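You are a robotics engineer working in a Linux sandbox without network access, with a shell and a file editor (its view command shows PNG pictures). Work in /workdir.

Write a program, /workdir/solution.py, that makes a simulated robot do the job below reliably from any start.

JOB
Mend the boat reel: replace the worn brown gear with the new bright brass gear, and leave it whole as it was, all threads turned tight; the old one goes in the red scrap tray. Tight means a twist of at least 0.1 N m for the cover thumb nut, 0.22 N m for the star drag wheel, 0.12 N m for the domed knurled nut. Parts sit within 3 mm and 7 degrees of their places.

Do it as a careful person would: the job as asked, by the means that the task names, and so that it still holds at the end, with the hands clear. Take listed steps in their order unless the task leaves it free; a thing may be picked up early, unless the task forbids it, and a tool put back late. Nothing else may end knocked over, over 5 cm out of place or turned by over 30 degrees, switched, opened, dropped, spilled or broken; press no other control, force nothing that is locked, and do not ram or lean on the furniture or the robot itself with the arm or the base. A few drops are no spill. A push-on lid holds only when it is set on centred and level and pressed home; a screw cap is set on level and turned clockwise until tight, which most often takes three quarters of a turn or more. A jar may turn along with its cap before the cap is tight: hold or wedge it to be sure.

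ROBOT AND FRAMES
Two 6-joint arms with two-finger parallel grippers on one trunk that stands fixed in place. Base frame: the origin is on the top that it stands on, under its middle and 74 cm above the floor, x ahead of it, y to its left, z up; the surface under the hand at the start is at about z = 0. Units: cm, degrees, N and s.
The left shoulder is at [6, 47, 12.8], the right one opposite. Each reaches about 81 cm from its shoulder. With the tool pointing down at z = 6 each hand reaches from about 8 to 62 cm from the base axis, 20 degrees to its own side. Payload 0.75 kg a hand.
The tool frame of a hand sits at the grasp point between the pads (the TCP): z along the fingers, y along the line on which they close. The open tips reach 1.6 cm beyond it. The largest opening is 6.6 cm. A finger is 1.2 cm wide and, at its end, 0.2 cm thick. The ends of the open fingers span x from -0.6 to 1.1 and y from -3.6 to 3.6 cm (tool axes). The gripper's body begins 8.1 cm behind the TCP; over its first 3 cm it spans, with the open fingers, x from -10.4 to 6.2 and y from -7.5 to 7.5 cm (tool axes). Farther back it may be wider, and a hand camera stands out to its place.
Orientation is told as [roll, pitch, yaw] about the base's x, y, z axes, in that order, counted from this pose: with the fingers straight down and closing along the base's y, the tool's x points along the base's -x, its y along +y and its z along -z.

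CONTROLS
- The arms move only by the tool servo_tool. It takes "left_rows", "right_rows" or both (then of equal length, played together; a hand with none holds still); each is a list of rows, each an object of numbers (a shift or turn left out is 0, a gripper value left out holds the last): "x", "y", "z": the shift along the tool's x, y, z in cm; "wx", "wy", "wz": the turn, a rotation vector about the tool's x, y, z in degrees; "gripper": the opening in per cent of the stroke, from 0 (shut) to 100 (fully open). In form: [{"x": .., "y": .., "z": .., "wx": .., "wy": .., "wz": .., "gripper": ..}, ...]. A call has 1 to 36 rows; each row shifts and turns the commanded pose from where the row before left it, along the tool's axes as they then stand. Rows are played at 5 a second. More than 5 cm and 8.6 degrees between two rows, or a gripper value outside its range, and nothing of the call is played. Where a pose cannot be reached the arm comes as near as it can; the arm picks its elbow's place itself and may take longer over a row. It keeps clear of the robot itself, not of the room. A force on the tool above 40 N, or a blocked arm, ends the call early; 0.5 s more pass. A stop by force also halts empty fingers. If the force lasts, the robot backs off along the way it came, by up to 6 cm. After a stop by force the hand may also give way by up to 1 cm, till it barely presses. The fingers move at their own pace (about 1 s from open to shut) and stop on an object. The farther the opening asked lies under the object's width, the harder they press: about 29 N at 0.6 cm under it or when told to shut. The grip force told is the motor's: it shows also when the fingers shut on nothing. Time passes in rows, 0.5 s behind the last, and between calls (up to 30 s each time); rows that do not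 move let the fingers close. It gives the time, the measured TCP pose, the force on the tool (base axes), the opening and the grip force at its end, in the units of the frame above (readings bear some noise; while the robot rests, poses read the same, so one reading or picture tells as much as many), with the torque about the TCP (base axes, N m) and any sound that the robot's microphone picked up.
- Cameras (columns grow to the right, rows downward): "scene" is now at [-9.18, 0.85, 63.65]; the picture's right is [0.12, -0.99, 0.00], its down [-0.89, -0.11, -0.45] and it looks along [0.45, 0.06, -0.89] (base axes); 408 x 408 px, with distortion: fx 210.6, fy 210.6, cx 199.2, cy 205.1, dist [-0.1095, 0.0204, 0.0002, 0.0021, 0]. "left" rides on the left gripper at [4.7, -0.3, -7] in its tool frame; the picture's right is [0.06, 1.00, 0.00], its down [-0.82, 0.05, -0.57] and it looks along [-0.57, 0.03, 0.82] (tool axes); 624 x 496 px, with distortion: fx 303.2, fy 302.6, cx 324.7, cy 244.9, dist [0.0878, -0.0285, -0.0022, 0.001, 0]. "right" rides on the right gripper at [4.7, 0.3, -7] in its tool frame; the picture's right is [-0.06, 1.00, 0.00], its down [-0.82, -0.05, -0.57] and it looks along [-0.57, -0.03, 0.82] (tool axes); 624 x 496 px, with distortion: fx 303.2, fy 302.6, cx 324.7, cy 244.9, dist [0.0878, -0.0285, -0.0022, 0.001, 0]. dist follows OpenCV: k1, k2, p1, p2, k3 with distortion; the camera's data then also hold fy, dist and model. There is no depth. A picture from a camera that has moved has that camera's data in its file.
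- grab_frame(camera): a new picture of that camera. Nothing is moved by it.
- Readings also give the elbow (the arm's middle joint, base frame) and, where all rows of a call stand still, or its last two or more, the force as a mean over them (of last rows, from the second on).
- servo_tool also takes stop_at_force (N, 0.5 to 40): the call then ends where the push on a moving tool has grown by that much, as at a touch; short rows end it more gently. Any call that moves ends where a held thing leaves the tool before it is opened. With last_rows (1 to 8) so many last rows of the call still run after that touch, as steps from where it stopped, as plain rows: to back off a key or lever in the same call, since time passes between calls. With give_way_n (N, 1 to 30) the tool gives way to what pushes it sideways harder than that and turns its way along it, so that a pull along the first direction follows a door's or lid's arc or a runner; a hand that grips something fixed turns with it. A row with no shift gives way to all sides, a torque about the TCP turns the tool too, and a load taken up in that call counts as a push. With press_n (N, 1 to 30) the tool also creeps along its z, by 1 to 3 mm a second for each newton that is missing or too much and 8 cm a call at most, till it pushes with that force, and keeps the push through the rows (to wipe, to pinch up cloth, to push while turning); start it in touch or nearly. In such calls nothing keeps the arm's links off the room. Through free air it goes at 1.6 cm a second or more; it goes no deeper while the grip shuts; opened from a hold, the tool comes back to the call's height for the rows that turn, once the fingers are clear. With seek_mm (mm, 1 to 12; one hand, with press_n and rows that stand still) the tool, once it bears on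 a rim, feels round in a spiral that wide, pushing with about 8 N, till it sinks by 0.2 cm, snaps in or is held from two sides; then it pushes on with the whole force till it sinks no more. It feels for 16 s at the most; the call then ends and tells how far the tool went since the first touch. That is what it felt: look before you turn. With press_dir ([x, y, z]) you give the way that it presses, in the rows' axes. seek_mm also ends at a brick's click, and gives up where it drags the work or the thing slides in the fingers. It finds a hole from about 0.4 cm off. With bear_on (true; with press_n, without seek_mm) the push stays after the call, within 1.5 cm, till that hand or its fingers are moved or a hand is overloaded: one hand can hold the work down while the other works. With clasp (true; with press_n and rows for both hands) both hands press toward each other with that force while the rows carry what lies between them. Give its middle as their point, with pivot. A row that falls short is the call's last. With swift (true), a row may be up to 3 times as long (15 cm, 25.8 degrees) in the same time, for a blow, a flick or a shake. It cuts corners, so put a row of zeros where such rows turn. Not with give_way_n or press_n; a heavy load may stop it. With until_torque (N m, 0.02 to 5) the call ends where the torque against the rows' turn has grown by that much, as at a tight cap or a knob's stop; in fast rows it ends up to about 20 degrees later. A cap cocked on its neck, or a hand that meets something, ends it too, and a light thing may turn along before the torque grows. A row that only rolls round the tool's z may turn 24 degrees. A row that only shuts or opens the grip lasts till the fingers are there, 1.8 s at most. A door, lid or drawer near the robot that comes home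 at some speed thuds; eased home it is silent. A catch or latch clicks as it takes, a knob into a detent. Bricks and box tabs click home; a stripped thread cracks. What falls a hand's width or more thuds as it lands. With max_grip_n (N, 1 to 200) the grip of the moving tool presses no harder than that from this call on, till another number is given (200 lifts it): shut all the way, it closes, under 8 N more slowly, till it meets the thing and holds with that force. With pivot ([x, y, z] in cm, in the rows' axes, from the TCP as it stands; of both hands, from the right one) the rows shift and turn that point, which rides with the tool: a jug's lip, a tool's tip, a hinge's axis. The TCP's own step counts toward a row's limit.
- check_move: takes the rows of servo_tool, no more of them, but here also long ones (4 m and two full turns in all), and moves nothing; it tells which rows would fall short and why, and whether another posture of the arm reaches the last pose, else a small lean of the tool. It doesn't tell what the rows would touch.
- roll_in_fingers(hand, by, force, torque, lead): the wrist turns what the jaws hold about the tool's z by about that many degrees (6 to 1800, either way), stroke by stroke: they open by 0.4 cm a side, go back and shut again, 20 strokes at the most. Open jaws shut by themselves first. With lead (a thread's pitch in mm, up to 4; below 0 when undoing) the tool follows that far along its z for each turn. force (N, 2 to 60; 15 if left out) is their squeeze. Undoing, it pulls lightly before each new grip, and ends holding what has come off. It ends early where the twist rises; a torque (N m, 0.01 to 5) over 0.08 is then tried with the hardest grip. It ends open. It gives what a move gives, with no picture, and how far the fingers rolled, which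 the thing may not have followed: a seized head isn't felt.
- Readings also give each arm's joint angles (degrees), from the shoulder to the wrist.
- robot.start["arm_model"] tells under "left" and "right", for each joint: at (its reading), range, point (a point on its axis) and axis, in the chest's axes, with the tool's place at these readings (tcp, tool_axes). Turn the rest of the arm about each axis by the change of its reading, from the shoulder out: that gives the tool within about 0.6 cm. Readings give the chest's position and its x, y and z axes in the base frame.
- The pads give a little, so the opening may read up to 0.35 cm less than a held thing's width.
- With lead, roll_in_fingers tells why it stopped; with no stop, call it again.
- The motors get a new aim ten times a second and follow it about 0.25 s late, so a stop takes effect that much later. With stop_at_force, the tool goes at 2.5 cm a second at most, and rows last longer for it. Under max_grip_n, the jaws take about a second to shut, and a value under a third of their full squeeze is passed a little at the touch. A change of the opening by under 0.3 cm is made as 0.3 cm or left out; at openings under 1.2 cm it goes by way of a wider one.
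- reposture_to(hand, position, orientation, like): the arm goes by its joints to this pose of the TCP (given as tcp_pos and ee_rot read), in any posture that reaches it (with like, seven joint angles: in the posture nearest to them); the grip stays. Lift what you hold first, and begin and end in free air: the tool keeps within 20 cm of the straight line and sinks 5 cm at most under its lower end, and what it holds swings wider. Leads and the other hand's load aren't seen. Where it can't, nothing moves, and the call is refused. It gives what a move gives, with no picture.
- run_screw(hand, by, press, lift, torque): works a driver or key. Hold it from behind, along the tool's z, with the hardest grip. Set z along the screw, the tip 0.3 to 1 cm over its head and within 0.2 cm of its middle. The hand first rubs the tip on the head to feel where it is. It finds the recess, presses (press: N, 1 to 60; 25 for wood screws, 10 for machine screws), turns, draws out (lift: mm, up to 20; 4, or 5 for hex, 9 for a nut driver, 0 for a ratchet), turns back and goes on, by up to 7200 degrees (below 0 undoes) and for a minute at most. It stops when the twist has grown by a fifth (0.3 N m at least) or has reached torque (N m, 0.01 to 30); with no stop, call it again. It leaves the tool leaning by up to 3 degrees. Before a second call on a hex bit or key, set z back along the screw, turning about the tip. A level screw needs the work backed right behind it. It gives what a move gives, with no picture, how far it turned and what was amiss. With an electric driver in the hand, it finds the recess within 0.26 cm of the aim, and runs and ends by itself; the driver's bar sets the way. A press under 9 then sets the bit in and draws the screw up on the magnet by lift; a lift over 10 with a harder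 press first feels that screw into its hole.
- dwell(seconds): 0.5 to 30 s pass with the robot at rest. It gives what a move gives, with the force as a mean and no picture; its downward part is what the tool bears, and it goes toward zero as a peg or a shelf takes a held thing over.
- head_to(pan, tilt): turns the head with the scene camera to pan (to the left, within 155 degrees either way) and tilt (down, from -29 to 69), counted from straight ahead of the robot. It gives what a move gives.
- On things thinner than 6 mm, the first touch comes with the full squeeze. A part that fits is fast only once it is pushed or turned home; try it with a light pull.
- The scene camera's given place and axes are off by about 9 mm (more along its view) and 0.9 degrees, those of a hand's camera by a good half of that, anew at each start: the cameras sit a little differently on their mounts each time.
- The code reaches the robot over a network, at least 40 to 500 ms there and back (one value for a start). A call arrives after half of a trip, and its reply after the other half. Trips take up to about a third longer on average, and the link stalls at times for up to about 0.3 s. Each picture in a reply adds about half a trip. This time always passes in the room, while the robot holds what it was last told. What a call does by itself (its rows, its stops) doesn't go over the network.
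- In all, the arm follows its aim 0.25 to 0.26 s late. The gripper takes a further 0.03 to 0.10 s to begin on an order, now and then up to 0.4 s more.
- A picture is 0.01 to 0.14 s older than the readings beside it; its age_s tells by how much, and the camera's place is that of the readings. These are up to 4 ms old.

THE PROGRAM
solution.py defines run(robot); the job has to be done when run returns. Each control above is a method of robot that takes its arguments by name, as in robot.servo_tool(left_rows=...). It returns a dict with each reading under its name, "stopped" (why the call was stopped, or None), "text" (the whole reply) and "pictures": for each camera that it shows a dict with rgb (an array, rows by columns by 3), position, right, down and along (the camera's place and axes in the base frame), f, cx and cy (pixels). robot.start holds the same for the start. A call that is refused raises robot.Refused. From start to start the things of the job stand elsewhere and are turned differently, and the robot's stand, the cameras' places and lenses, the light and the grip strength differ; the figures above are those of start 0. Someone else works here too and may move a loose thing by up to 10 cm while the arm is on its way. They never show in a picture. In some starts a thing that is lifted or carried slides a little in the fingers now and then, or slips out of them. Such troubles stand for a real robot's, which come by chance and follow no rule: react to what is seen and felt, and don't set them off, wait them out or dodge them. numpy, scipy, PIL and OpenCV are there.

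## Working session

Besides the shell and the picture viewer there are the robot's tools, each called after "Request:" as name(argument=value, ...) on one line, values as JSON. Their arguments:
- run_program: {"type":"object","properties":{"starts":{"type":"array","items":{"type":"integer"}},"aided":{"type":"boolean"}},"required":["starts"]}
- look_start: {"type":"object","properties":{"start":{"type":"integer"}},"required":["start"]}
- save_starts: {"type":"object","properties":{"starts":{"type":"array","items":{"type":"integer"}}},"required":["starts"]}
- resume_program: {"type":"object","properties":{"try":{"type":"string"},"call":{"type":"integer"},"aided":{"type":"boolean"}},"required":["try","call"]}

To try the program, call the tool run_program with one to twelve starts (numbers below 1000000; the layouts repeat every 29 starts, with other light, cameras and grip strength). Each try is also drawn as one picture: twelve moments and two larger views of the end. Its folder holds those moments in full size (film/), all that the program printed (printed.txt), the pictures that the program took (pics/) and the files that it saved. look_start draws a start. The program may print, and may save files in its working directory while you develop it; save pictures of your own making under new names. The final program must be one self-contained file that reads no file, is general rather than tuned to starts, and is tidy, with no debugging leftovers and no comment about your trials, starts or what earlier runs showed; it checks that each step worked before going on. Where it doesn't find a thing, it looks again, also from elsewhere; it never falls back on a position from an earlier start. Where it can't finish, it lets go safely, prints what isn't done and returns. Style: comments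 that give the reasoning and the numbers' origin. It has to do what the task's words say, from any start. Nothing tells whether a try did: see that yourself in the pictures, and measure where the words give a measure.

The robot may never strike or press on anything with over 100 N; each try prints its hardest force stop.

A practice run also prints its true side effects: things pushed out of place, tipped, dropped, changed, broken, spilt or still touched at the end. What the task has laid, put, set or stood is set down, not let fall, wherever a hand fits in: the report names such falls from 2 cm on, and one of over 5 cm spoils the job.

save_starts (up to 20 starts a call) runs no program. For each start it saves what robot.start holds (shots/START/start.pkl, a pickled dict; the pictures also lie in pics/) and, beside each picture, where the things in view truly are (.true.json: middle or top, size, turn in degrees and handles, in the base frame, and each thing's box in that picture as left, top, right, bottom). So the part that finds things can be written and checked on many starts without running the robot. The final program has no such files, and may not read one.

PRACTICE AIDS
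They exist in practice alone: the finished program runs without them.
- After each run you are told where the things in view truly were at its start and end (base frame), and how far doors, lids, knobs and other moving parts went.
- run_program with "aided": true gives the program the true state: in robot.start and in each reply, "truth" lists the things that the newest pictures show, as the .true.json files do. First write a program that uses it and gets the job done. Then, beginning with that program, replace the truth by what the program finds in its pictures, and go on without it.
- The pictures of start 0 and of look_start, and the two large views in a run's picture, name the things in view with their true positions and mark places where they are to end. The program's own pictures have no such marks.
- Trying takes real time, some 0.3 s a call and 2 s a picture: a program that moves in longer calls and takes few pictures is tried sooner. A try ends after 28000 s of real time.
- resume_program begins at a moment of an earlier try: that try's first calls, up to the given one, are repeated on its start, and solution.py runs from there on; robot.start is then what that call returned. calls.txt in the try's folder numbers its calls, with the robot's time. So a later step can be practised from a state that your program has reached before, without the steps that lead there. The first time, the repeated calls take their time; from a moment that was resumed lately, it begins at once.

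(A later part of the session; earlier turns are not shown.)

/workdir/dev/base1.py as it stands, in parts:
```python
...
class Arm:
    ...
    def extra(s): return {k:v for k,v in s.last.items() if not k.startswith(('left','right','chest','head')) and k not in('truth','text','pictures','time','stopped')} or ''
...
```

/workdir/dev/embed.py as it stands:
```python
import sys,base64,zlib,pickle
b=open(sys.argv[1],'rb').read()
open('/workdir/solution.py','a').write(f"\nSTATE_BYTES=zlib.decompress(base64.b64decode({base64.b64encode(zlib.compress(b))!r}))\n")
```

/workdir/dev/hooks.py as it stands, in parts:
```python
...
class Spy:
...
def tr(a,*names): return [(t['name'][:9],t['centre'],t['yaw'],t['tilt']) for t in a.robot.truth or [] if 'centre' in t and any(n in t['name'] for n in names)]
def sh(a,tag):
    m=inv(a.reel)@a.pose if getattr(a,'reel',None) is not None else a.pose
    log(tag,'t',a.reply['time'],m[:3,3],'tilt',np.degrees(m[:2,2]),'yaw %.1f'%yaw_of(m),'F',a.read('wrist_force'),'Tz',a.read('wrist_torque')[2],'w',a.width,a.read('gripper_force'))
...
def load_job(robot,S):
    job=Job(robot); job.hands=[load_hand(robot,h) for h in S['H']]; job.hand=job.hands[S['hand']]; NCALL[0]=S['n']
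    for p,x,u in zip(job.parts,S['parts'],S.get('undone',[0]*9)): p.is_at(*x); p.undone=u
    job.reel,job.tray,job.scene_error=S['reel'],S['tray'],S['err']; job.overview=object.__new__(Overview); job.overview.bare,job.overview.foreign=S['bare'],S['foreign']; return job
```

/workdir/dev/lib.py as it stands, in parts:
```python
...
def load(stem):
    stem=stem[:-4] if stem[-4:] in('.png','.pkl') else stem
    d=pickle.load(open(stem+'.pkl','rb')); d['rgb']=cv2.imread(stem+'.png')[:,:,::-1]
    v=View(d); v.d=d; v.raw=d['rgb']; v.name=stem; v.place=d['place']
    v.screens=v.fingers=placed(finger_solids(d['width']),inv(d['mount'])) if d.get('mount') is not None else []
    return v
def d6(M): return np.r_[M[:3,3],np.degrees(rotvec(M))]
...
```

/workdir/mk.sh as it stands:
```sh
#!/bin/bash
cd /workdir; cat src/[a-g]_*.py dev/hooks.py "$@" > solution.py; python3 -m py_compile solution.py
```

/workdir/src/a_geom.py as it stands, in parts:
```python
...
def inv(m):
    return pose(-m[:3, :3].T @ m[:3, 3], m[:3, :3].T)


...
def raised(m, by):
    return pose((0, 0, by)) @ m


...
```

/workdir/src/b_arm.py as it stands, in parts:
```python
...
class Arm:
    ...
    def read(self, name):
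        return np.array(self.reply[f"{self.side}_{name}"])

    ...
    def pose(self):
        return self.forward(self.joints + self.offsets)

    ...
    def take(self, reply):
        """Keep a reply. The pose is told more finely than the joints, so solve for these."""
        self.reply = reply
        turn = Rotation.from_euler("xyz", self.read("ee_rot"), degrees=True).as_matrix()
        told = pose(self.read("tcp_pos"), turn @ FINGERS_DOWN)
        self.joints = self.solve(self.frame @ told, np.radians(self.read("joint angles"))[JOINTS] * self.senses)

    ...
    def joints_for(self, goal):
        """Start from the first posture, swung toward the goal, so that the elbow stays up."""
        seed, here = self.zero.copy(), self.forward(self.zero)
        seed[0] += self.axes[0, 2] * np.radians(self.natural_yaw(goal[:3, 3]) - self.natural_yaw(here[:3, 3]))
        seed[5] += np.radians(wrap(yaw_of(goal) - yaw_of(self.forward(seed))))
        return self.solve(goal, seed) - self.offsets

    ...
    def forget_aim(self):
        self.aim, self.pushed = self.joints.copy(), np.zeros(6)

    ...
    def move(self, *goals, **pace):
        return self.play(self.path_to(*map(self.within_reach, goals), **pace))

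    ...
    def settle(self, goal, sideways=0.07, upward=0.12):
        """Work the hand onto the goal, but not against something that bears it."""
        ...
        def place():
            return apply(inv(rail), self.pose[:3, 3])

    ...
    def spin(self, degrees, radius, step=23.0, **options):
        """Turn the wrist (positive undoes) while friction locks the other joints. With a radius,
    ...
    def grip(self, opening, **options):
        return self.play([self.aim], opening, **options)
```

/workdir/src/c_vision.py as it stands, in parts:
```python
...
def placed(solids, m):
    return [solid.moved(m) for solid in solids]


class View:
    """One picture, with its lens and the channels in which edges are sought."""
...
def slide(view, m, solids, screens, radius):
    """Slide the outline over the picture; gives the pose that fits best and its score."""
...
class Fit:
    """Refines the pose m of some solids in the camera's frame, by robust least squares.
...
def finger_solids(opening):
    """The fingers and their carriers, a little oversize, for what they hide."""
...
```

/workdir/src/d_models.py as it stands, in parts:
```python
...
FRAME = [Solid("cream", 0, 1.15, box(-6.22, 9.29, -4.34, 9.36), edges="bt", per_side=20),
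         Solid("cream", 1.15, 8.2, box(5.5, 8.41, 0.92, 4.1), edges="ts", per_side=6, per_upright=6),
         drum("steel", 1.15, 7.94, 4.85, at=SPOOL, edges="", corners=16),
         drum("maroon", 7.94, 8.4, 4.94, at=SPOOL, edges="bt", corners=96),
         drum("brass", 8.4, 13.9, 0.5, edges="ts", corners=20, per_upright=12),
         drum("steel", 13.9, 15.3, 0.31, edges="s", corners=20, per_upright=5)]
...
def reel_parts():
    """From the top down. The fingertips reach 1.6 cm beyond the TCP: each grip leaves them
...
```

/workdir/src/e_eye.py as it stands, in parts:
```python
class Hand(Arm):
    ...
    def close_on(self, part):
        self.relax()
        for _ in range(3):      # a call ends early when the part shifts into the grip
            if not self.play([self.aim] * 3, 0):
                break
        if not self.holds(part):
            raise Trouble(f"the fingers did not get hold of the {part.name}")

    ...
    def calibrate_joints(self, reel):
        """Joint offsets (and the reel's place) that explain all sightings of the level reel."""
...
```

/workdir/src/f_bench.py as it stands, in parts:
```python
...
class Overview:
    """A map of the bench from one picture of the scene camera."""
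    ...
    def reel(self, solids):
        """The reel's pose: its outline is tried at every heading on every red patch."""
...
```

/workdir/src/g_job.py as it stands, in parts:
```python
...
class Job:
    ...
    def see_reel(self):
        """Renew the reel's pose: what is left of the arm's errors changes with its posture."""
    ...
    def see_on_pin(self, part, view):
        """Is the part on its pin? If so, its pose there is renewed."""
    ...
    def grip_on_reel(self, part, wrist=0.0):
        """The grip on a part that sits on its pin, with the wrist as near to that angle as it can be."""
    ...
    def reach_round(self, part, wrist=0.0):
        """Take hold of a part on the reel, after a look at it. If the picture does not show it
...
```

View /workdir/m.png

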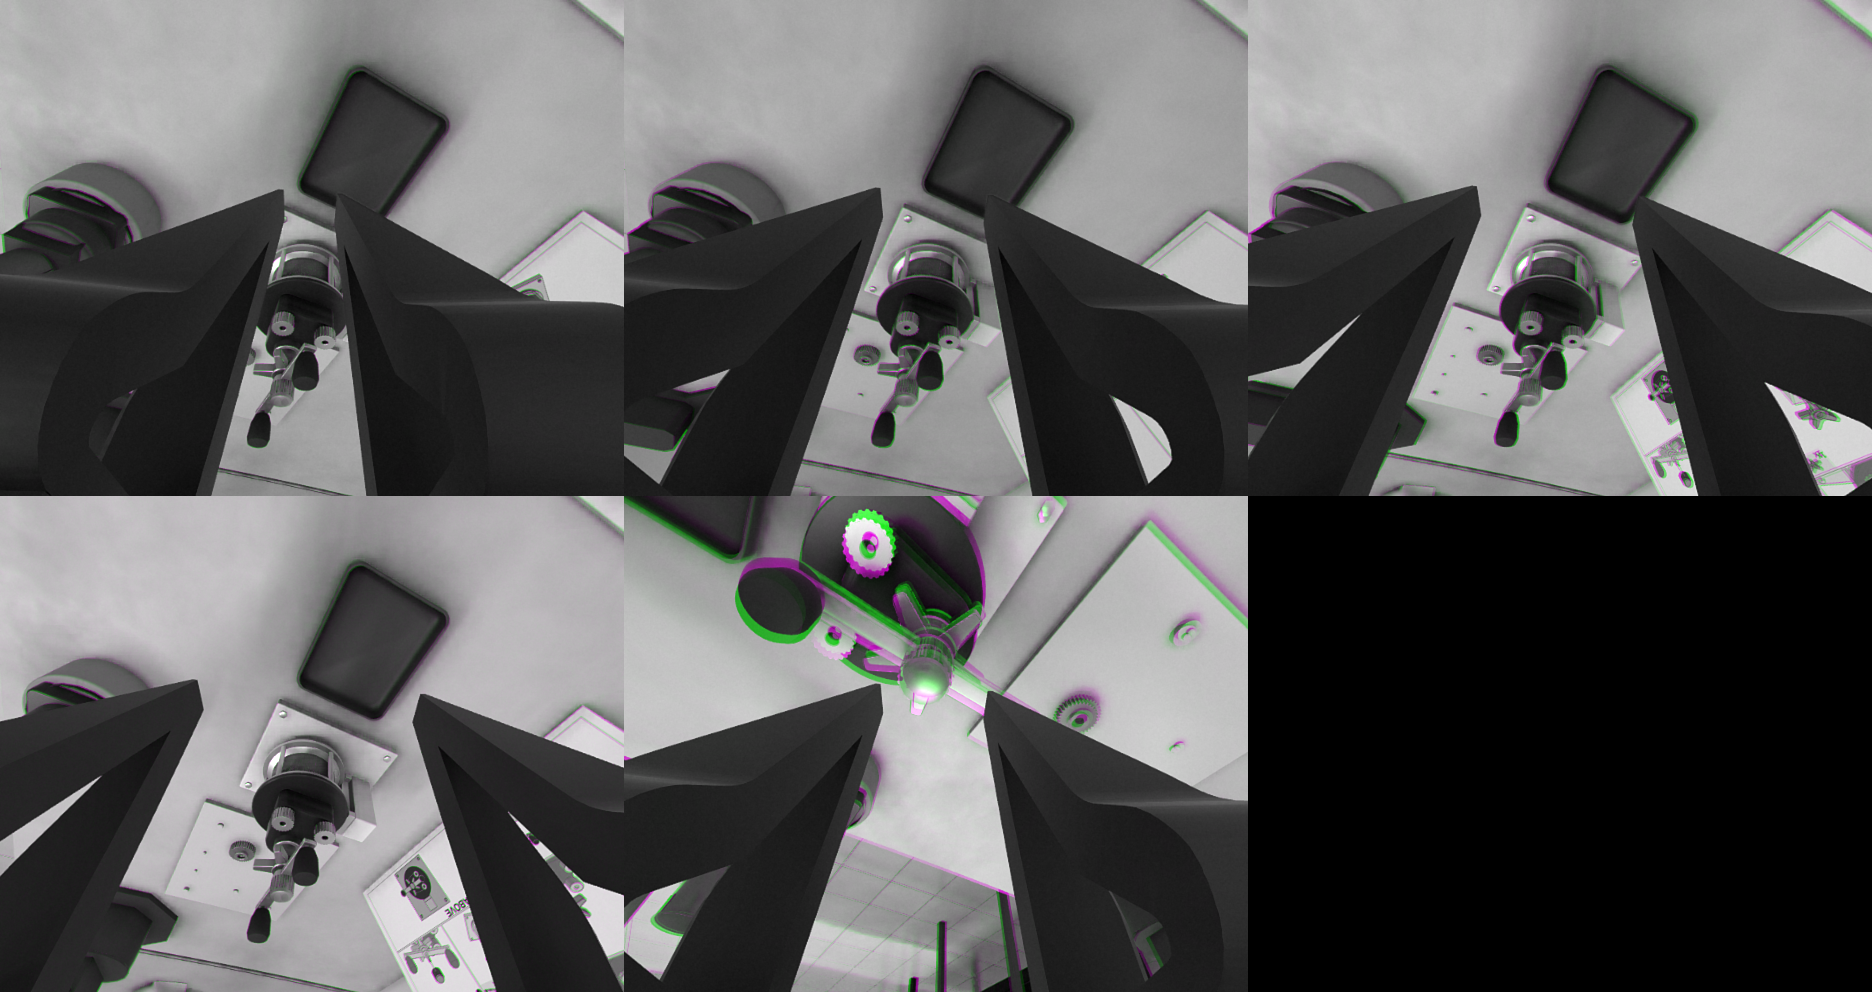

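```bash
cd /workdir && ls runs/052_start2004; sed -n 23,70p runs/052_start2004/calls.txt | sed 's/ s servo_tool//' | tr '\n' ';'; echo; cat > /tmp/t7.py <<'E'
exec(open('/workdir/dev/lib.py').read())
import json
def pic(n):
    d=json.load(open(f'runs/052_start2004/pics/{n}_left.json')); d['rgb']=cv2.imread(f'runs/052_start2004/pics/{n}_left.png')[:,:,::-1]; v=View(d); v.raw=d['rgb']; v.name=n; return v
S=pickle.load(open('runs/053_start2004/state_0.pkl','rb')); h=object.__new__(Hand); h.__dict__.update(S['H'][0]); good=(h.offsets.copy(),h.reel.copy())
m0=load('runs/053_start2004/p0007').d['mount']; P=reel_parts(); solids=FRAME+[x for p in P[:-1] for x in placed(p.solids,p.pose)]
d=json.load(open('runs/052_start2004/pics/005_scene.json')); d['rgb']=cv2.imread('runs/052_start2004/pics/005_scene.png')[:,:,::-1]; reel=Overview(View(d)).reel(solids); print(d6(reel))
h.offsets=np.zeros(6); h.sightings=[]
def look(n,w):
    v=pic(n); told=v.place@inv(m0); h.joints=h.joints_for(told)+h.offsets; v.place=h.pose@h.mount; v.screens=placed(finger_solids(w),inv(h.mount)); return v
for n in ('018','020','023','025','027'):
    view=look(n,6.6); m=inv(view.place)@reel; start=slide(view,m,solids,view.screens,60)[0]
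    fit=Fit(view,start,solids,view.screens,m,np.array([2,2,2,4,4,4]))
    h.sightings.append((h.joints,fit.m,fit.firmness)); reel=h.calibrate_joints(reel)
    print(n,round(fit.quality,2),d6(inv(m@pose([0,0,14]))@fit.m@pose([0,0,14])),np.degrees(h.offsets),d6(reel)[[0,1,5]])
h.reel=reel; job=object.__new__(Job); job.hand=h; job.parts=P
log=print; truth=lambda *a:''
for n in ('031','075','127','155','331','438'):
    job.look=lambda: look(n,3.16); job.see_on_pin(P[0],job.see_reel()); print('   hand',d6(inv(h.reel)@h.pose)[:3],h.wrist)
E
python3 /tmp/t7.py
```

```text
calls.txt
film
film.png
pics
printed.txt
solution.py
23 29.9 s grab_frame;24 31.4;25 33.4;26 33.5 s grab_frame;27 34.7;28 35.6;29 36.4;30 37.2;31 38.1;32 38.9;33 39.7;34 40.5;35 41.3;36 42.1;37 43.5;38 45.3;39 46.3;40 47.9;41 48.7;42 49.5;43 50.3;44 51.1;45 51.9;46 53.3;47 55.5;48 56.7;49 58.3;50 59.1;51 59.9;52 60.7;53 62.1;54 64.9;55 66.1;56 68.9;57 70.0;58 71.4;59 73.2;60 74.6;61 76.5;62 76.5 s grab_frame;63 77.7;64 78.5;65 79.3;66 80.1;67 81.1;68 81.9;69 82.7;70 83.5;
[23.58 -0.32 -0.    0.    0.    0.5 ]
018 0.88 [-2.02 -0.42 -0.    0.43 -1.22 -3.77] [ 0.    0.04  0.03  1.28 -0.01 -0.01] [21.04 -0.95 -3.17]
020 0.92 [ 0.43  0.17 -0.    0.24 -0.21  0.06] [-0.   -0.13  0.3   1.44 -0.26  2.58] [21.68 -0.73 -0.53]
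023 0.88 [-0.    0.16 -0.02 -0.21  0.02 -0.08] [-0.   -0.31  0.55  1.41 -0.27  2.73] [21.67 -0.56 -0.43]
025 0.87 [-0.03  0.1  -0.03 -0.23  0.11  0.04] [ 0.   -0.22  0.38  1.36 -0.15  2.76] [21.7  -0.55 -0.38]
027 0.89 [-0.02  0.04  0.06  0.01 -0.08 -0.06] [ 0.   -0.19  0.36  1.38 -0.17  2.77] [21.7  -0.56 -0.38]
reel 031 0.84 [-0.01  0.11  0.02 -0.07 -0.05 -0.01]
onpin 031 domed nut 1.0 [ 0.01  0.01  0.08 -0.09  0.66 -0.01] 
   hand [ 0.38 -0.32 20.05] -82.71429258947825
reel 075 0.58 [-0.02  0.01 -0.05 -0.03 -0.01  0.03]
onpin 075 domed nut 0.84 [ 0.    0.    0.04 -0.06  0.12 -0.35] 
   hand [-0.05  0.2  20.43] -82.86234002413794
reel 127 0.55 [ 0.   -0.01  0.02  0.03 -0.07  0.01]
onpin 127 domed nut 0.89 [ 0.01  0.    0.08 -0.44  0.45  0.05] 
   hand [-0.    0.15 20.21] -82.82260451855723
reel 155 0.56 [ 0.   -0.01  0.01 -0.06 -0.04  0.09]
onpin 155 domed nut 0.85 [-0.    0.    0.03  0.    0.16 -0.05] 
   hand [ 0.18 -0.26 19.87] -82.52679568022961
reel 331 0.56 [ 0.01  0.    0.    0.02  0.   -0.04]
onpin 331 domed nut 0.85 [ 0.   -0.    0.01  0.14  0.22  0.11] 
   hand [ 0.03 -0.16 20.31] -82.56091508678129
reel 438 0.55 [ 0.    0.02 -0.01  0.04 -0.   -0.04]
onpin 438 domed nut 0.85 [ 0.   -0.    0.   -0.09  0.13  0.06] 
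   hand [ 0.02 -0.   20.28] -82.74199673567541
```

```bash
cd /workdir && cat > /tmp/probe.py <<'E'
def run(robot):
    robot=Spy(robot); S=pickle.loads(STATE_BYTES); job=load_job(robot,S); h=job.hand; h.take(robot.start)
    log(extra(robot.start)); sh(h,'at'); job.see_reel(); sh(h,'seen'); log(h.wrist,tr(h,'domed','twin'))
    print(open('log.txt').read())
E
./mk.sh /tmp/probe.py; python3 dev/embed.py runs/053_start2004/state_0.pkl
```

```text
(no output)
```

Request:
resume_program(try="052_start2004", call=38, aided=true)

```text
start 2004: the program ran to its end; ended at 45 s after 1 calls; force stops 0; side effects: bt nut is still touched; picture: runs/054_start2004/film.png
truly, at the start (base frame, cm): bright brass gear middle [20.4, -16.9, 1.6], turned -31.0 degrees; gear case cover middle [22.0, 1.0, 9.9], turned -90.0 degrees; twin knob handle middle [22.0, -0.3, 15.6], turned -90.0 degrees; cover thumb nut middle [24.1, 3.8, 11.3], turned -90.0 degrees; cover thumb nut middle [19.9, 3.8, 11.3], turned -90.0 degrees; star drag wheel middle [22.0, -0.5, 13.2], turned -90.0 degrees; domed knurled nut middle [22.0, -0.3, 15.3], turned -90.0 degrees; red scrap tray top [21.3, 18.0, 0.4], turned -90.0 degrees; red scrap tray middle [21.3, 18.0, 1.1], turned -90.0 degrees; yellow parts board middle [22.9, -22.3, 0.9], turned -91.0 degrees; surf reel spool middle [30.8, 38.8, 3.0], turned -90.0 degrees; leaflet middle [53.4, 1.3, 13.3], turned -92.0 degrees; clutch hood middle [20.3, 38.5, 1.7], turned -90.0 degrees; white parts board middle [27.2, 45.0, 0.8], turned -90.0 degrees; roller clutch middle [19.8, 46.2, 1.6], turned -90.0 degrees; surf reel rotor middle [30.6, 50.5, 3.7], turned -90.0 degrees
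truly, at the end (base frame, cm): bright brass gear middle [20.4, -16.9, 1.6], turned -31.0 degrees; gear case cover middle [22.0, 1.0, 9.9], turned -90.0 degrees; white spacer sleeve middle [22.0, -0.3, 11.5], turned -90.0 degrees; twin knob handle middle [22.0, -0.3, 15.6], turned -90.0 degrees; cover thumb nut middle [24.1, 3.8, 11.3], turned -90.0 degrees; cover thumb nut middle [19.9, 3.8, 11.3], turned -90.0 degrees; star drag wheel middle [22.0, -0.5, 13.2], turned -90.0 degrees; domed knurled nut middle [22.0, -0.3, 15.3], turned -90.0 degrees; red scrap tray top [21.3, 18.0, 0.4], turned -90.0 degrees; red scrap tray middle [21.3, 18.0, 1.1], turned -90.0 degrees; yellow parts board middle [22.9, -22.3, 0.9], turned -91.0 degrees; leaflet middle [53.4, 1.3, 13.3], turned -92.0 degrees; clutch hood middle [20.3, 38.5, 1.7], turned -90.0 degrees; surf reel spool middle [30.8, 38.8, 3.0], turned -90.0 degrees
[23] 
[23] at t 45.3 [ 0.23  0.39 16.64] tilt [-0.06  1.58] yaw -121.6 F [-4.5 21.9 -6. ] Tz -0.08 w 1.9 29.8
[24] reel p0024 0.79 [-0.    0.05  0.06 -0.02 -0.1  -0.13]
[24] seen t 45.3 [ 0.23  0.35 16.58] tilt [-0.16  1.6 ] yaw -121.5 F [-4.5 21.9 -6. ] Tz -0.08 w 1.9 29.8
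[24] -53.266615872603055 [('twin knob', [22.0, -0.3, 15.6], -90.0, 0), ('domed knu', [22.0, -0.3, 15.3], -90.0, 0)]
```

Request:
resume_program(try="052_start2004", call=47, aided=true)

```text
start 2004: the program ran to its end; ended at 56 s after 1 calls; force stops 1, the hardest at 49 N; side effects: bt nut is still touched; picture: runs/055_start2004/film.png
truly, at the start (base frame, cm): bright brass gear middle [20.4, -16.9, 1.6], turned -31.0 degrees; gear case cover middle [22.0, 1.0, 9.9], turned -90.0 degrees; twin knob handle middle [22.0, -0.3, 15.6], turned -90.0 degrees; cover thumb nut middle [24.1, 3.8, 11.3], turned -90.0 degrees; cover thumb nut middle [19.9, 3.8, 11.3], turned -90.0 degrees; star drag wheel middle [22.0, -0.5, 13.2], turned -90.0 degrees; domed knurled nut middle [22.0, -0.3, 15.3], turned -90.0 degrees; red scrap tray top [21.3, 18.0, 0.4], turned -90.0 degrees; red scrap tray middle [21.3, 18.0, 1.1], turned -90.0 degrees; yellow parts board middle [22.9, -22.3, 0.9], turned -91.0 degrees; surf reel spool middle [30.8, 38.8, 3.0], turned -90.0 degrees; leaflet middle [53.4, 1.3, 13.3], turned -92.0 degrees; clutch hood middle [20.3, 38.5, 1.7], turned -90.0 degrees; white parts board middle [27.2, 45.0, 0.8], turned -90.0 degrees; roller clutch middle [19.8, 46.2, 1.6], turned -90.0 degrees; surf reel rotor middle [30.6, 50.5, 3.7], turned -90.0 degrees
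truly, at the end (base frame, cm): bright brass gear middle [20.4, -16.9, 1.6], turned -31.0 degrees; gear case cover middle [22.0, 1.0, 9.9], turned -90.0 degrees; twin knob handle middle [22.0, -0.3, 15.6], turned -90.0 degrees; cover thumb nut middle [24.1, 3.8, 11.3], turned -90.0 degrees; cover thumb nut middle [19.9, 3.8, 11.3], turned -90.0 degrees; star drag wheel middle [22.0, -0.5, 13.2], turned -90.0 degrees; domed knurled nut middle [22.0, -0.3, 15.3], turned -90.0 degrees; red scrap tray top [21.3, 18.0, 0.4], turned -90.0 degrees; red scrap tray middle [21.3, 18.0, 1.1], turned -90.0 degrees; yellow parts board middle [22.9, -22.3, 0.9], turned -91.0 degrees; leaflet middle [53.4, 1.3, 13.3], turned -92.0 degrees; clutch hood middle [20.3, 38.5, 1.7], turned -90.0 degrees; surf reel spool middle [30.8, 38.8, 3.0], turned -90.0 degrees
[23] stopped in row 8 (left hand): the force on the tool passed its limit at 49 N (the readings are from after the stop); the commanded pose is now the measured one
[23] at t 55.5 [ 0.09  1.4  16.66] tilt [-1.08  3.93] yaw -94.3 F [ 0.5 -2.5  1.9] Tz 0.05 w 0.0 23.4
[24] reel p0024 0.87 [-0.02  0.05  0.05 -0.03 -0.01 -0.08]
[24] seen t 55.5 [ 0.11  1.35 16.61] tilt [-1.09  3.96] yaw -94.2 F [ 0.5 -2.5  1.9] Tz 0.05 w 0.0 23.4
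[24] -26.290476766869443 [('twin knob', [22.0, -0.3, 15.6], -90.0, 0), ('domed knu', [22.0, -0.3, 15.3], -90.0, 0)]
```

```bash
cd /workdir && cat dev/t_pad.py | head -30; cat > /tmp/probe.py <<'E'
def run(robot):
    robot=Spy(robot); S=pickle.loads(STATE_BYTES); job=load_job(robot,S); h=job.hand; h.take(robot.start); h.forget_aim()
    log(extra(robot.start)); job.see_reel(); sh(h,'seen')
    for k in range(10):
        h.spin(3,0,3); v=h.look(); sh(h,'%d'%tr(h,'domed')[0][2])
    print(open('log.txt').read())
E
./mk.sh /tmp/probe.py; python3 dev/embed.py runs/053_start2004/state_0.pkl; grep -h "turn .* 30 30 {}\|turn .* 29 29 {}\|turn .* 31 31 {}" runs/04[2-9]_*/log.txt | grep domed | cut -c8-90 | head -40
```

```text
def run(robot):
    robot=Spy(robot); S=pickle.loads(STATE_BYTES); job=load_job(robot,S); part=job.stack[2]; hand=job.hand
    job.reach_round(part,0)
    for x in (1.4,1.2,1.0,0.6,0.3,0.15,0,-0.15,-0.3,-0.45,-0.6):
        hand.grip(STROKE); g=job.grip_on_reel(part,0); hand.settle(g@pose((x,0,0)),0.04,0.1); hand.relax(); a=d6(inv(g)@hand.pose)
        hand.play([hand.aim]*3,0); log('pad',x,a[[0,1,2,5]],d6(inv(g)@hand.pose)[[0,1,2,5]],hand.width,hand.read('gripper_force'))
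    hand.grip(STROKE)
rn domed nut 30 30 {} Tz -0.1 w 1.94 [-0.09 -0.01  1.9 ] 
rn domed nut 29 29 {} Tz -0.08 w 1.96 [-0.04 -0.03  1.86] 
rn domed nut 29 29 {} Tz -0.1 w 1.91 [-0.02  0.02  1.85] 
rn domed nut 29 29 {} Tz -0.05 w 1.94 [0.07 0.04 1.92] 
rn domed nut 30 30 {} Tz -0.03 w 1.96 [-0.07 -0.04  1.87] 
rn domed nut 30 30 {} Tz -0.05 w 1.94 [-0.02  0.04  1.99] 
rn domed nut 30 30 {} Tz -0.03 w 1.97 [-0.    0.07  1.86] 
rn domed nut 29 29 {} Tz -0.03 w 1.94 [0.02 0.08 1.68] 
rn domed nut 30 30 {} Tz -0.05 w 1.96 [-0.08 -0.03  2.01] 
rn domed nut 30 30 {} Tz -0.04 w 1.91 [ 0.06 -0.02  1.89] 
rn domed nut 30 30 {} Tz -0.01 w 1.95 [0.01 0.02 1.95] 
rn domed nut 30 30 {} Tz -0.07 w 1.95 [0.05 0.04 1.86] 
rn domed nut 30 30 {} Tz -0.03 w 1.94 [-0.03 -0.03  1.89] 
rn domed nut 30 30 {} Tz -0.11 w 1.94 [-0.   -0.02  1.85] 
rn domed nut 29 29 {} Tz -0.06 w 1.95 [-0.07 -0.04  1.86] 
rn domed nut 30 30 {} Tz -0.1 w 1.96 [0.02 0.01 1.85] 
rn domed nut 29 29 {} Tz -0.05 w 1.94 [-0.02  0.02  1.99] 
rn domed nut 30 30 {} Tz -0.05 w 1.95 [-0.04  0.04  1.86] 
rn domed nut 29 29 {} Tz -0.03 w 1.95 [0.02 0.06 1.74] 
rn domed nut 30 30 {} Tz -0.04 w 1.98 [-0.09 -0.05  2.07] 
rn domed nut 29 29 {} Tz -0.03 w 1.95 [-0.05  0.02  1.79] 
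rn domed nut 30 30 {} Tz -0.07 w 1.98 [-0.03  0.02  1.82] 
rn domed nut 30 30 {} Tz -0.02 w 1.94 [-0.02 -0.01  1.77] 
rn domed nut 30 30 {} Tz -0.05 w 1.95 [-0.01  0.01  1.77] 
rn domed nut 30 30 {} Tz -0.05 w 1.95 [ 0.   -0.    1.86] 
rn domed nut 30 30 {} Tz -0.08 w 1.96 [ 0.01 -0.04  1.9 ] 
rn domed nut 30 30 {} Tz -0.03 w 1.95 [0.08 0.03 2.05] 
```

Request:
resume_program(try="052_start2004", call=37, aided=true)

```text
start 2004: the program ran to its end; ended at 56 s after 21 calls; force stops 0; side effects: bt nut is still touched; picture: runs/056_start2004/film.png
truly, at the start (base frame, cm): bright brass gear middle [20.4, -16.9, 1.6], turned -31.0 degrees; gear case cover middle [22.0, 1.0, 9.9], turned -90.0 degrees; twin knob handle middle [22.0, -0.3, 15.6], turned -90.0 degrees; cover thumb nut middle [24.1, 3.8, 11.3], turned -90.0 degrees; cover thumb nut middle [19.9, 3.8, 11.3], turned -90.0 degrees; star drag wheel middle [22.0, -0.5, 13.2], turned -90.0 degrees; domed knurled nut middle [22.0, -0.3, 15.3], turned -90.0 degrees; red scrap tray top [21.3, 18.0, 0.4], turned -90.0 degrees; red scrap tray middle [21.3, 18.0, 1.1], turned -90.0 degrees; yellow parts board middle [22.9, -22.3, 0.9], turned -91.0 degrees; surf reel spool middle [30.8, 38.8, 3.0], turned -90.0 degrees; leaflet middle [53.4, 1.3, 13.3], turned -92.0 degrees; clutch hood middle [20.3, 38.5, 1.7], turned -90.0 degrees; white parts board middle [27.2, 45.0, 0.8], turned -90.0 degrees; roller clutch middle [19.8, 46.2, 1.6], turned -90.0 degrees; surf reel rotor middle [30.6, 50.5, 3.7], turned -90.0 degrees
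truly, at the end (base frame, cm): bright brass gear middle [20.4, -16.9, 1.6], turned -31.0 degrees; gear case cover middle [22.0, 1.0, 9.9], turned -90.0 degrees; white spacer sleeve middle [22.0, -0.3, 11.5], turned -90.0 degrees; twin knob handle middle [22.0, -0.3, 15.6], turned -90.0 degrees; cover thumb nut middle [24.1, 3.8, 11.3], turned -90.0 degrees; cover thumb nut middle [19.9, 3.8, 11.3], turned -90.0 degrees; star drag wheel middle [22.0, -0.5, 13.2], turned -90.0 degrees; domed knurled nut middle [22.0, -0.3, 15.3], turned -88.0 degrees; red scrap tray top [21.3, 18.0, 0.4], turned -90.0 degrees; red scrap tray middle [21.3, 18.0, 1.1], turned -90.0 degrees; yellow parts board middle [22.9, -22.3, 0.9], turned -91.0 degrees; leaflet middle [53.4, 1.3, 13.3], turned -92.0 degrees; clutch hood middle [20.3, 38.5, 1.7], turned -90.0 degrees; surf reel spool middle [30.8, 38.8, 3.0], turned -90.0 degrees
[23] 
[24] reel p0024 0.83 [ 0.01  0.04  0.06 -0.1  -0.05 -0.12]
[24] seen t 43.5 [ 0.01 -0.02 16.57] tilt [-0.12  0.93] yaw -151.2 F [-0.5  2.6 -0.5] Tz 0.04 w 1.96 31.0
[26] -90 t 44.9 [-0.01 -0.03 16.57] tilt [-0.2   0.84] yaw -149.1 F [ 0.1  4.4 -0.9] Tz -0.2 w 1.96 30.2
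[28] -90 t 46.1 [ 0.01 -0.02 16.57] tilt [-0.21  0.81] yaw -146.3 F [1.2 3.6 0. ] Tz -0.32 w 1.96 29.9
[30] -90 t 47.3 [ 0.05  0.01 16.57] tilt [-0.19  0.92] yaw -143.5 F [-0.6  8.8 -2.4] Tz -0.33 w 1.96 30.1
[32] -89 t 48.5 [ 0.07  0.05 16.59] tilt [-0.04  1.02] yaw -140.3 F [ 2.3 -0.7  0.1] Tz -0.33 w 1.96 29.8
[34] -89 t 49.6 [ 0.1   0.09 16.59] tilt [-0.12  1.09] yaw -137.2 F [ 1.3  4.3 -0.3] Tz -0.33 w 1.98 30.0
[36] -89 t 50.8 [ 0.11  0.14 16.61] tilt [0.01 1.23] yaw -133.7 F [-1.   8.5 -1.4] Tz -0.22 w 1.96 30.1
[38] -89 t 52.0 [ 0.13  0.19 16.6 ] tilt [-0.01  1.37] yaw -130.8 F [ 4.8 -9.   4.6] Tz -0.23 w 1.94 29.7
[40] -89 t 53.1 [ 0.17  0.23 16.6 ] tilt [0.04 1.45] yaw -127.8 F [ 3.5 -1.1  2.8] Tz -0.28 w 1.92 29.9
[42] -89 t 54.3 [ 0.18  0.27 16.6 ] tilt [0.09 1.53] yaw -125.1 F [-0.2 10.8 -0.4] Tz -0.28 w 1.92 30.3
[44] -88 t 55.5 [ 0.18  0.31 16.57] tilt [0.05 1.69] yaw -122.2 F [ 4.3 -3.7  3.2] Tz -0.34 w 1.92 29.8
```

```bash
cd /workdir && cat > /tmp/probe.py <<'E'
def run(robot):
    robot=Spy(robot); S=pickle.loads(STATE_BYTES); job=load_job(robot,S); h=job.hand; h.take(robot.start); h.forget_aim(); part=job.stack[0]
    job.see_reel(); g0=job.grip_on_reel(part,-80)
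    for z,x in [(2.2,0),(2.05,0),(1.9,0),(1.75,0),(1.62,0),(1.8,-.3),(1.8,.3),(2.1,-.3),(2.2,0)]:
        h.grip(part.opening); g=raised(g0,z-1.9)@pose((x,0,0)); h.move(g); h.settle(g,.05,.05); h.close_on(part); a=(inv(g0)@h.pose)[:3,3]; T=[]
        for k in range(4): h.spin(-4,0,2); T.append(h.read('wrist_torque')[2])
        h.look(); log(z,x,a,np.array(T),(inv(g0)@h.pose)[:3,3]-a,h.width,h.read('gripper_force'),[t[2] for t in tr(h,'domed','twin')])
    h.grip(part.opening); h.move(g0); h.settle(g0,.05,.05)
    r=robot.roll_in_fingers(hand='left',by=-30,force=60); h.take(r); h.look(); log(h.wrist,[t[2] for t in tr(h,'domed','twin')])
    print(open('log.txt').read())
E
./mk.sh /tmp/probe.py; python3 dev/embed.py runs/053_start2004/state_0.pkl
```

```text
(no output)
```

Request:
resume_program(try="052_start2004", call=37, aided=true)

```text
start 2004: the program ran to its end; ended at 188 s after 135 calls; force stops 0; side effects: none; picture: runs/057_start2004/film.png
truly, at the start (base frame, cm): bright brass gear middle [20.4, -16.9, 1.6], turned -31.0 degrees; gear case cover middle [22.0, 1.0, 9.9], turned -90.0 degrees; twin knob handle middle [22.0, -0.3, 15.6], turned -90.0 degrees; cover thumb nut middle [24.1, 3.8, 11.3], turned -90.0 degrees; cover thumb nut middle [19.9, 3.8, 11.3], turned -90.0 degrees; star drag wheel middle [22.0, -0.5, 13.2], turned -90.0 degrees; domed knurled nut middle [22.0, -0.3, 15.3], turned -90.0 degrees; red scrap tray top [21.3, 18.0, 0.4], turned -90.0 degrees; red scrap tray middle [21.3, 18.0, 1.1], turned -90.0 degrees; yellow parts board middle [22.9, -22.3, 0.9], turned -91.0 degrees; surf reel spool middle [30.8, 38.8, 3.0], turned -90.0 degrees; leaflet middle [53.4, 1.3, 13.3], turned -92.0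 degrees; clutch hood middle [20.3, 38.5, 1.7], turned -90.0 degrees; white parts board middle [27.2, 45.0, 0.8], turned -90.0 degrees; roller clutch middle [19.8, 46.2, 1.6], turned -90.0 degrees; surf reel rotor middle [30.6, 50.5, 3.7], turned -90.0 degrees
truly, at the end (base frame, cm): bright brass gear middle [20.4, -16.9, 1.6], turned -31.0 degrees; gear case cover middle [22.0, 1.0, 9.9], turned -90.0 degrees; twin knob handle middle [22.0, -0.3, 15.6], turned -90.0 degrees; cover thumb nut middle [24.1, 3.8, 11.3], turned -90.0 degrees; cover thumb nut middle [19.9, 3.8, 11.3], turned -90.0 degrees; star drag wheel middle [22.0, -0.5, 13.2], turned -90.0 degrees; domed knurled nut middle [22.0, -0.3, 15.3], turned -91.0 degrees; red scrap tray top [21.3, 18.0, 0.4], turned -90.0 degrees; red scrap tray middle [21.3, 18.0, 1.1], turned -90.0 degrees; yellow parts board middle [22.9, -22.3, 0.9], turned -91.0 degrees; leaflet middle [53.4, 1.3, 13.3], turned -92.0 degrees; clutch hood middle [20.3, 38.5, 1.7], turned -90.0 degrees; surf reel spool middle [30.8, 38.8, 3.0], turned -90.0 degrees
[24] reel p0024 0.84 [ 0.01  0.04  0.05 -0.08 -0.08 -0.12]
[36] 2.2 0 [ 0.02 -0.   -0.32] [0.25 0.2  0.18 0.17] [ 0.12  0.02 -0.05] 1.96 30.7 [-90.0, -90.0]
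[53] 2.05 0 [ 0.01 -0.   -0.14] [0.28 0.25 0.22 0.2 ] [ 0.03  0.02 -0.  ] 1.96 30.0 [-90.0, -90.0]
[64] 1.9 0 [-0.   -0.01  0.03] [0.26 0.24 0.22 0.18] [ 0.17  0.06 -0.02] 1.96 30.0 [-90.0, -91.0]
[81] 1.75 0 [ 0.12 -0.01  0.34] [0.28 0.24 0.17 0.19] [ 0.14  0.06 -0.02] 1.96 30.0 [-90.0, -91.0]
[97] 1.62 0 [-0.04 -0.    0.32] [0.27 0.2  0.23 0.21] [ 0.03  0.01 -0.  ] 1.96 30.0 [-90.0, -91.0]
[107] 1.8 -0.3 [-0.32 -0.02  0.19] [0.3  0.27 0.23 0.21] [-0.17 -0.11 -0.01] 1.96 30.0 [-90.0, -91.0]
[116] 1.8 0.3 [0.32 0.   0.14] [0.09 0.12 0.18 0.19] [0.25 0.14 0.  ] 1.85 29.9 [-90.0, -91.0]
[133] 2.1 -0.3 [-0.37 -0.   -0.08] [0.23 0.24 0.21 0.23] [-0.17 -0.14  0.02] 1.96 29.9 [-90.0, -91.0]
[150] 2.2 0 [-0.01  0.   -0.25] [0.27 0.27 0.2  0.19] [0.13 0.01 0.04] 1.96 29.8 [-90.0, -91.0]
[157]    >> roll_in_fingers {'hand': 'left', 'by': -30, 'force': 60} fingers rolled: -11.0 | strokes: 2 | stopped: it turns too hard, or the strokes slip, at about 0.34 N m
[158] -47.0324023223238 [-90.0, -91.0]
```

```bash
cd /workdir && grep -ho "Tz [-0-9.]* w [1-5]\.[0-9]* [2-4][0-9]\.[0-9]" runs/*/log.txt | awk '{print int($5)}' | sort -n | uniq -c | tr '\n' ';'; cat > /tmp/probe.py <<'E'
def run(robot):
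    robot=Spy(robot); S=pickle.loads(STATE_BYTES); job=load_job(robot,S); h=job.hand; h.take(robot.start); h.forget_aim(); part=job.stack[0]
    job.see_reel(); g0=job.grip_on_reel(part,-80); out=[]
    for z,x,step in [(2.2,0,3),(2.05,0,3),(1.9,0,3),(1.7,0,3),(2.1,-.35,3),(1.75,-.35,3),(2.1,-.35,18),(1.75,-.35,18)]:
      T=[]
      for tq in (.26,.3,.34,.38,.43,.5):
        h.grip(part.opening); g=raised(g0,z-1.9)@pose((x,0,0)); h.move(g); h.settle(g,.06,.06); h.close_on(part); a=(inv(g0)@h.pose)[:3,3]
        s=h.spin(-18,x,step,until_torque=tq); T.append((tq,bool(s),float(h.read('wrist_torque')[2])))
        if not s: break
      h.look(); print(z,x,step,a,T[-2:],(inv(g0)@h.pose)[:3,3]-a,h.width,[t[2] for t in tr(h,'domed','twin')])
    h.grip(part.opening)
E
./mk.sh /tmp/probe.py; python3 dev/embed.py runs/053_start2004/state_0.pkl
```

```text
      2 20;     11 29;      9 30;     92 31;    117 32;
```

Request:
resume_program(try="052_start2004", call=37, aided=true)

```text
start 2004: the program ran to its end; ended at 131 s after 84 calls; force stops 0; side effects: none; picture: runs/058_start2004/film.png
truly, at the start (base frame, cm): bright brass gear middle [20.4, -16.9, 1.6], turned -31.0 degrees; gear case cover middle [22.0, 1.0, 9.9], turned -90.0 degrees; twin knob handle middle [22.0, -0.3, 15.6], turned -90.0 degrees; cover thumb nut middle [24.1, 3.8, 11.3], turned -90.0 degrees; cover thumb nut middle [19.9, 3.8, 11.3], turned -90.0 degrees; star drag wheel middle [22.0, -0.5, 13.2], turned -90.0 degrees; domed knurled nut middle [22.0, -0.3, 15.3], turned -90.0 degrees; red scrap tray top [21.3, 18.0, 0.4], turned -90.0 degrees; red scrap tray middle [21.3, 18.0, 1.1], turned -90.0 degrees; yellow parts board middle [22.9, -22.3, 0.9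], turned -91.0 degrees; surf reel spool middle [30.8, 38.8, 3.0], turned -90.0 degrees; leaflet middle [53.4, 1.3, 13.3], turned -92.0 degrees; clutch hood middle [20.3, 38.5, 1.7], turned -90.0 degrees; white parts board middle [27.2, 45.0, 0.8], turned -90.0 degrees; roller clutch middle [19.8, 46.2, 1.6], turned -90.0 degrees; surf reel rotor middle [30.6, 50.5, 3.7], turned -90.0 degrees
truly, at the end (base frame, cm): bright brass gear middle [20.4, -16.9, 1.6], turned -31.0 degrees; gear case cover middle [22.0, 1.0, 9.9], turned -90.0 degrees; white spacer sleeve middle [22.0, -0.3, 11.5], turned -90.0 degrees; twin knob handle middle [22.0, -0.3, 15.6], turned -90.0 degrees; cover thumb nut middle [24.1, 3.8, 11.3], turned -90.0 degrees; cover thumb nut middle [19.9, 3.8, 11.3], turned -90.0 degrees; star drag wheel middle [22.0, -0.5, 13.2], turned -90.0 degrees; domed knurled nut middle [22.0, -0.3, 15.3], turned -91.0 degrees; red scrap tray top [21.3, 18.0, 0.4], turned -90.0 degrees; red scrap tray middle [21.3, 18.0, 1.1], turned -90.0 degrees; yellow parts board middle [22.9, -22.3, 0.9], turned -91.0 degrees; leaflet middle [53.4, 1.3, 13.3], turned -92.0 degrees; clutch hood middle [20.3, 38.5, 1.7], turned -90.0 degrees; surf reel spool middle [30.8, 38.8, 3.0], turned -90.0 degrees
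2.2 0 3 [ 0.03  0.01 -0.4 ] [(0.26, False, 0.23)] [0.17 0.04 0.01] 1.96 [-90.0, -90.0]
2.05 0 3 [ 0.03  0.   -0.17] [(0.26, False, 0.24)] [ 0.    0.01 -0.  ] 1.96 [-90.0, -90.0]
1.9 0 3 [ 0.11 -0.02 -0.22] [(0.26, False, 0.18)] [-0.01  0.04  0.  ] 1.96 [-90.0, -90.0]
1.7 0 3 [ 0.04 -0.01  0.14] [(0.26, False, 0.26)] [-0.03  0.01  0.03] 1.96 [-90.0, -91.0]
2.1 -0.35 3 [-0.38 -0.02 -0.21] [(0.26, False, 0.2)] [ 0.05 -0.07 -0.02] 1.96 [-90.0, -91.0]
1.75 -0.35 3 [-0.35 -0.01  0.17] [(0.26, False, 0.25)] [-0.1  -0.12 -0.02] 1.98 [-90.0, -91.0]
2.1 -0.35 18 [-0.38 -0.02 -0.17] [(0.26, False, 0.24)] [-0.   -0.1  -0.01] 1.96 [-90.0, -91.0]
1.75 -0.35 18 [-0.36 -0.01  0.16] [(0.26, False, 0.25)] [-0.07 -0.1  -0.03] 1.96 [-90.0, -91.0]
```

```bash
cd /workdir && cat > /tmp/probe.py <<'E'
def run(robot):
    robot=Spy(robot); S=pickle.loads(STATE_BYTES); job=load_job(robot,S); h=job.hand; h.take(robot.start); h.forget_aim()
    log(extra(robot.start)); job.see_reel(); sh(h,'seen')
    for k in [-2,-2,-2,1,1,1,1,1,1,1,2,2,2,3,3,3,3,4,4,4,4]:
        h.spin(k,0,4); v=h.look(); log(round(h.wrist,1),tr(h,'domed')[0][2],h.read('wrist_torque')[2],h.width,(inv(h.reel)@h.pose)[:3,3])
    print(open('log.txt').read())
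E
./mk.sh /tmp/probe.py; python3 dev/embed.py runs/053_start2004/state_0.pkl
```

```text
(no output)
```

Request:
resume_program(try="053_start2004", call=42, aided=true)

```text
start 2004: the program ran to its end; ended at 68 s after 43 calls; force stops 0; side effects: bt nut is still touched; picture: runs/059_start2004/film.png
truly, at the start (base frame, cm): bright brass gear middle [20.4, -16.9, 1.6], turned -31.0 degrees; gear case cover middle [22.0, 1.0, 9.9], turned -90.0 degrees; twin knob handle middle [22.0, -0.3, 15.6], turned -90.0 degrees; cover thumb nut middle [24.1, 3.8, 11.3], turned -90.0 degrees; cover thumb nut middle [19.9, 3.8, 11.3], turned -90.0 degrees; star drag wheel middle [22.0, -0.5, 13.2], turned -90.0 degrees; domed knurled nut middle [22.0, -0.3, 15.3], turned -90.0 degrees; red scrap tray top [21.3, 18.0, 0.4], turned -90.0 degrees; red scrap tray middle [21.3, 18.0, 1.1], turned -90.0 degrees; yellow parts board middle [22.9, -22.3, 0.9], turned -91.0 degrees; surf reel spool middle [30.8, 38.8, 3.0], turned -90.0 degrees; leaflet middle [53.4, 1.3, 13.3], turned -92.0 degrees; clutch hood middle [20.3, 38.5, 1.7], turned -90.0 degrees; white parts board middle [27.2, 45.0, 0.8], turned -90.0 degrees; roller clutch middle [19.8, 46.2, 1.6], turned -90.0 degrees; surf reel rotor middle [30.6, 50.5, 3.7], turned -90.0 degrees
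truly, at the end (base frame, cm): bright brass gear middle [20.4, -16.9, 1.6], turned -31.0 degrees; gear case cover middle [22.0, 1.0, 9.9], turned -90.0 degrees; twin knob handle middle [22.0, -0.3, 15.6], turned -90.0 degrees; cover thumb nut middle [24.1, 3.8, 11.3], turned -90.0 degrees; cover thumb nut middle [19.9, 3.8, 11.3], turned -90.0 degrees; star drag wheel middle [22.0, -0.5, 13.2], turned -90.0 degrees; domed knurled nut middle [22.0, -0.3, 15.3], turned -57.0 degrees; red scrap tray top [21.3, 18.0, 0.4], turned -90.0 degrees; red scrap tray middle [21.3, 18.0, 1.1], turned -90.0 degrees; yellow parts board middle [22.9, -22.3, 0.9], turned -91.0 degrees; leaflet middle [53.4, 1.3, 13.3], turned -92.0 degrees; clutch hood middle [20.3, 38.5, 1.7], turned -90.0 degrees; surf reel spool middle [30.8, 38.8, 3.0], turned -90.0 degrees
[23] 
[24] reel p0024 0.82 [-0.01  0.05  0.03 -0.09 -0.01 -0.14]
[24] seen t 46.3 [ 0.01 -0.02 16.4 ] tilt [-0.31  0.92] yaw -151.1 F [ 3.4 -9.   1.8] Tz -0.03 w 1.96 30.3
[26] -83.6 -91.0 0.18 1.96 [ 0.01 -0.02 16.4 ]
[28] -85.4 -93.0 0.2 1.96 [ 0.01 -0.02 16.4 ]
[30] -87.6 -95.0 0.23 1.96 [ 0.01 -0.02 16.4 ]
[32] -87.7 -95.0 -0.13 1.96 [ 0.01 -0.03 16.4 ]
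[34] -86.9 -95.0 -0.13 1.96 [ 0.   -0.03 16.4 ]
[36] -85.9 -95.0 -0.19 1.96 [-0.01 -0.03 16.4 ]
[38] -84.9 -94.0 -0.22 1.96 [-0.01 -0.03 16.4 ]
[40] -84.4 -93.0 -0.19 1.96 [-0.01 -0.03 16.4 ]
[42] -83.2 -92.0 -0.15 1.96 [-0.01 -0.03 16.4 ]
[44] -82.2 -91.0 -0.12 1.96 [-0.01 -0.03 16.4 ]
[46] -80.1 -89.0 -0.15 1.96 [-0.01 -0.03 16.4 ]
[48] -78.0 -87.0 -0.12 1.96 [-0.02 -0.03 16.4 ]
[50] -75.8 -85.0 -0.12 1.96 [-0.01 -0.03 16.4 ]
[52] -73.0 -82.0 -0.09 1.96 [-0.02 -0.03 16.4 ]
[54] -70.0 -79.0 -0.08 1.96 [-0.02 -0.03 16.4 ]
[56] -66.9 -76.0 -0.08 1.96 [-0.02 -0.03 16.4 ]
[58] -63.8 -73.0 -0.09 1.96 [-0.02 -0.03 16.41]
[60] -59.6 -69.0 -0.07 1.96 [-0.02 -0.03 16.41]
[62] -55.5 -65.0 -0.03 1.95 [-0.02 -0.03 16.41]
[64] -51.7 -61.0 -0.07 1.95 [-0.02 -0.03 16.41]
[66] -47.8 -57.0 -0.06 1.95 [-0.02 -0.02 16.41]
```

```bash
cd /workdir && cat > /tmp/probe.py <<'E'
def run(robot):
    robot=Spy(robot); S=pickle.loads(STATE_BYTES); job=load_job(robot,S); h=job.hand; h.take(robot.start); h.forget_aim()
    job.reach_round(job.stack[0],-80); sh(h,'seen')
    for k in [2,2,2,3,3,3,3,4,4]:
        h.spin(k,0,4); v=h.look(); log(round(h.wrist,1),tr(h,'domed')[0][2],h.read('wrist_torque')[2],h.width,(inv(h.reel)@h.pose)[:3,3])
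    print(open('log.txt').read())
E
./mk.sh /tmp/probe.py; python3 dev/embed.py runs/053_start2004/state_0.pkl
```

```text
(no output)
```

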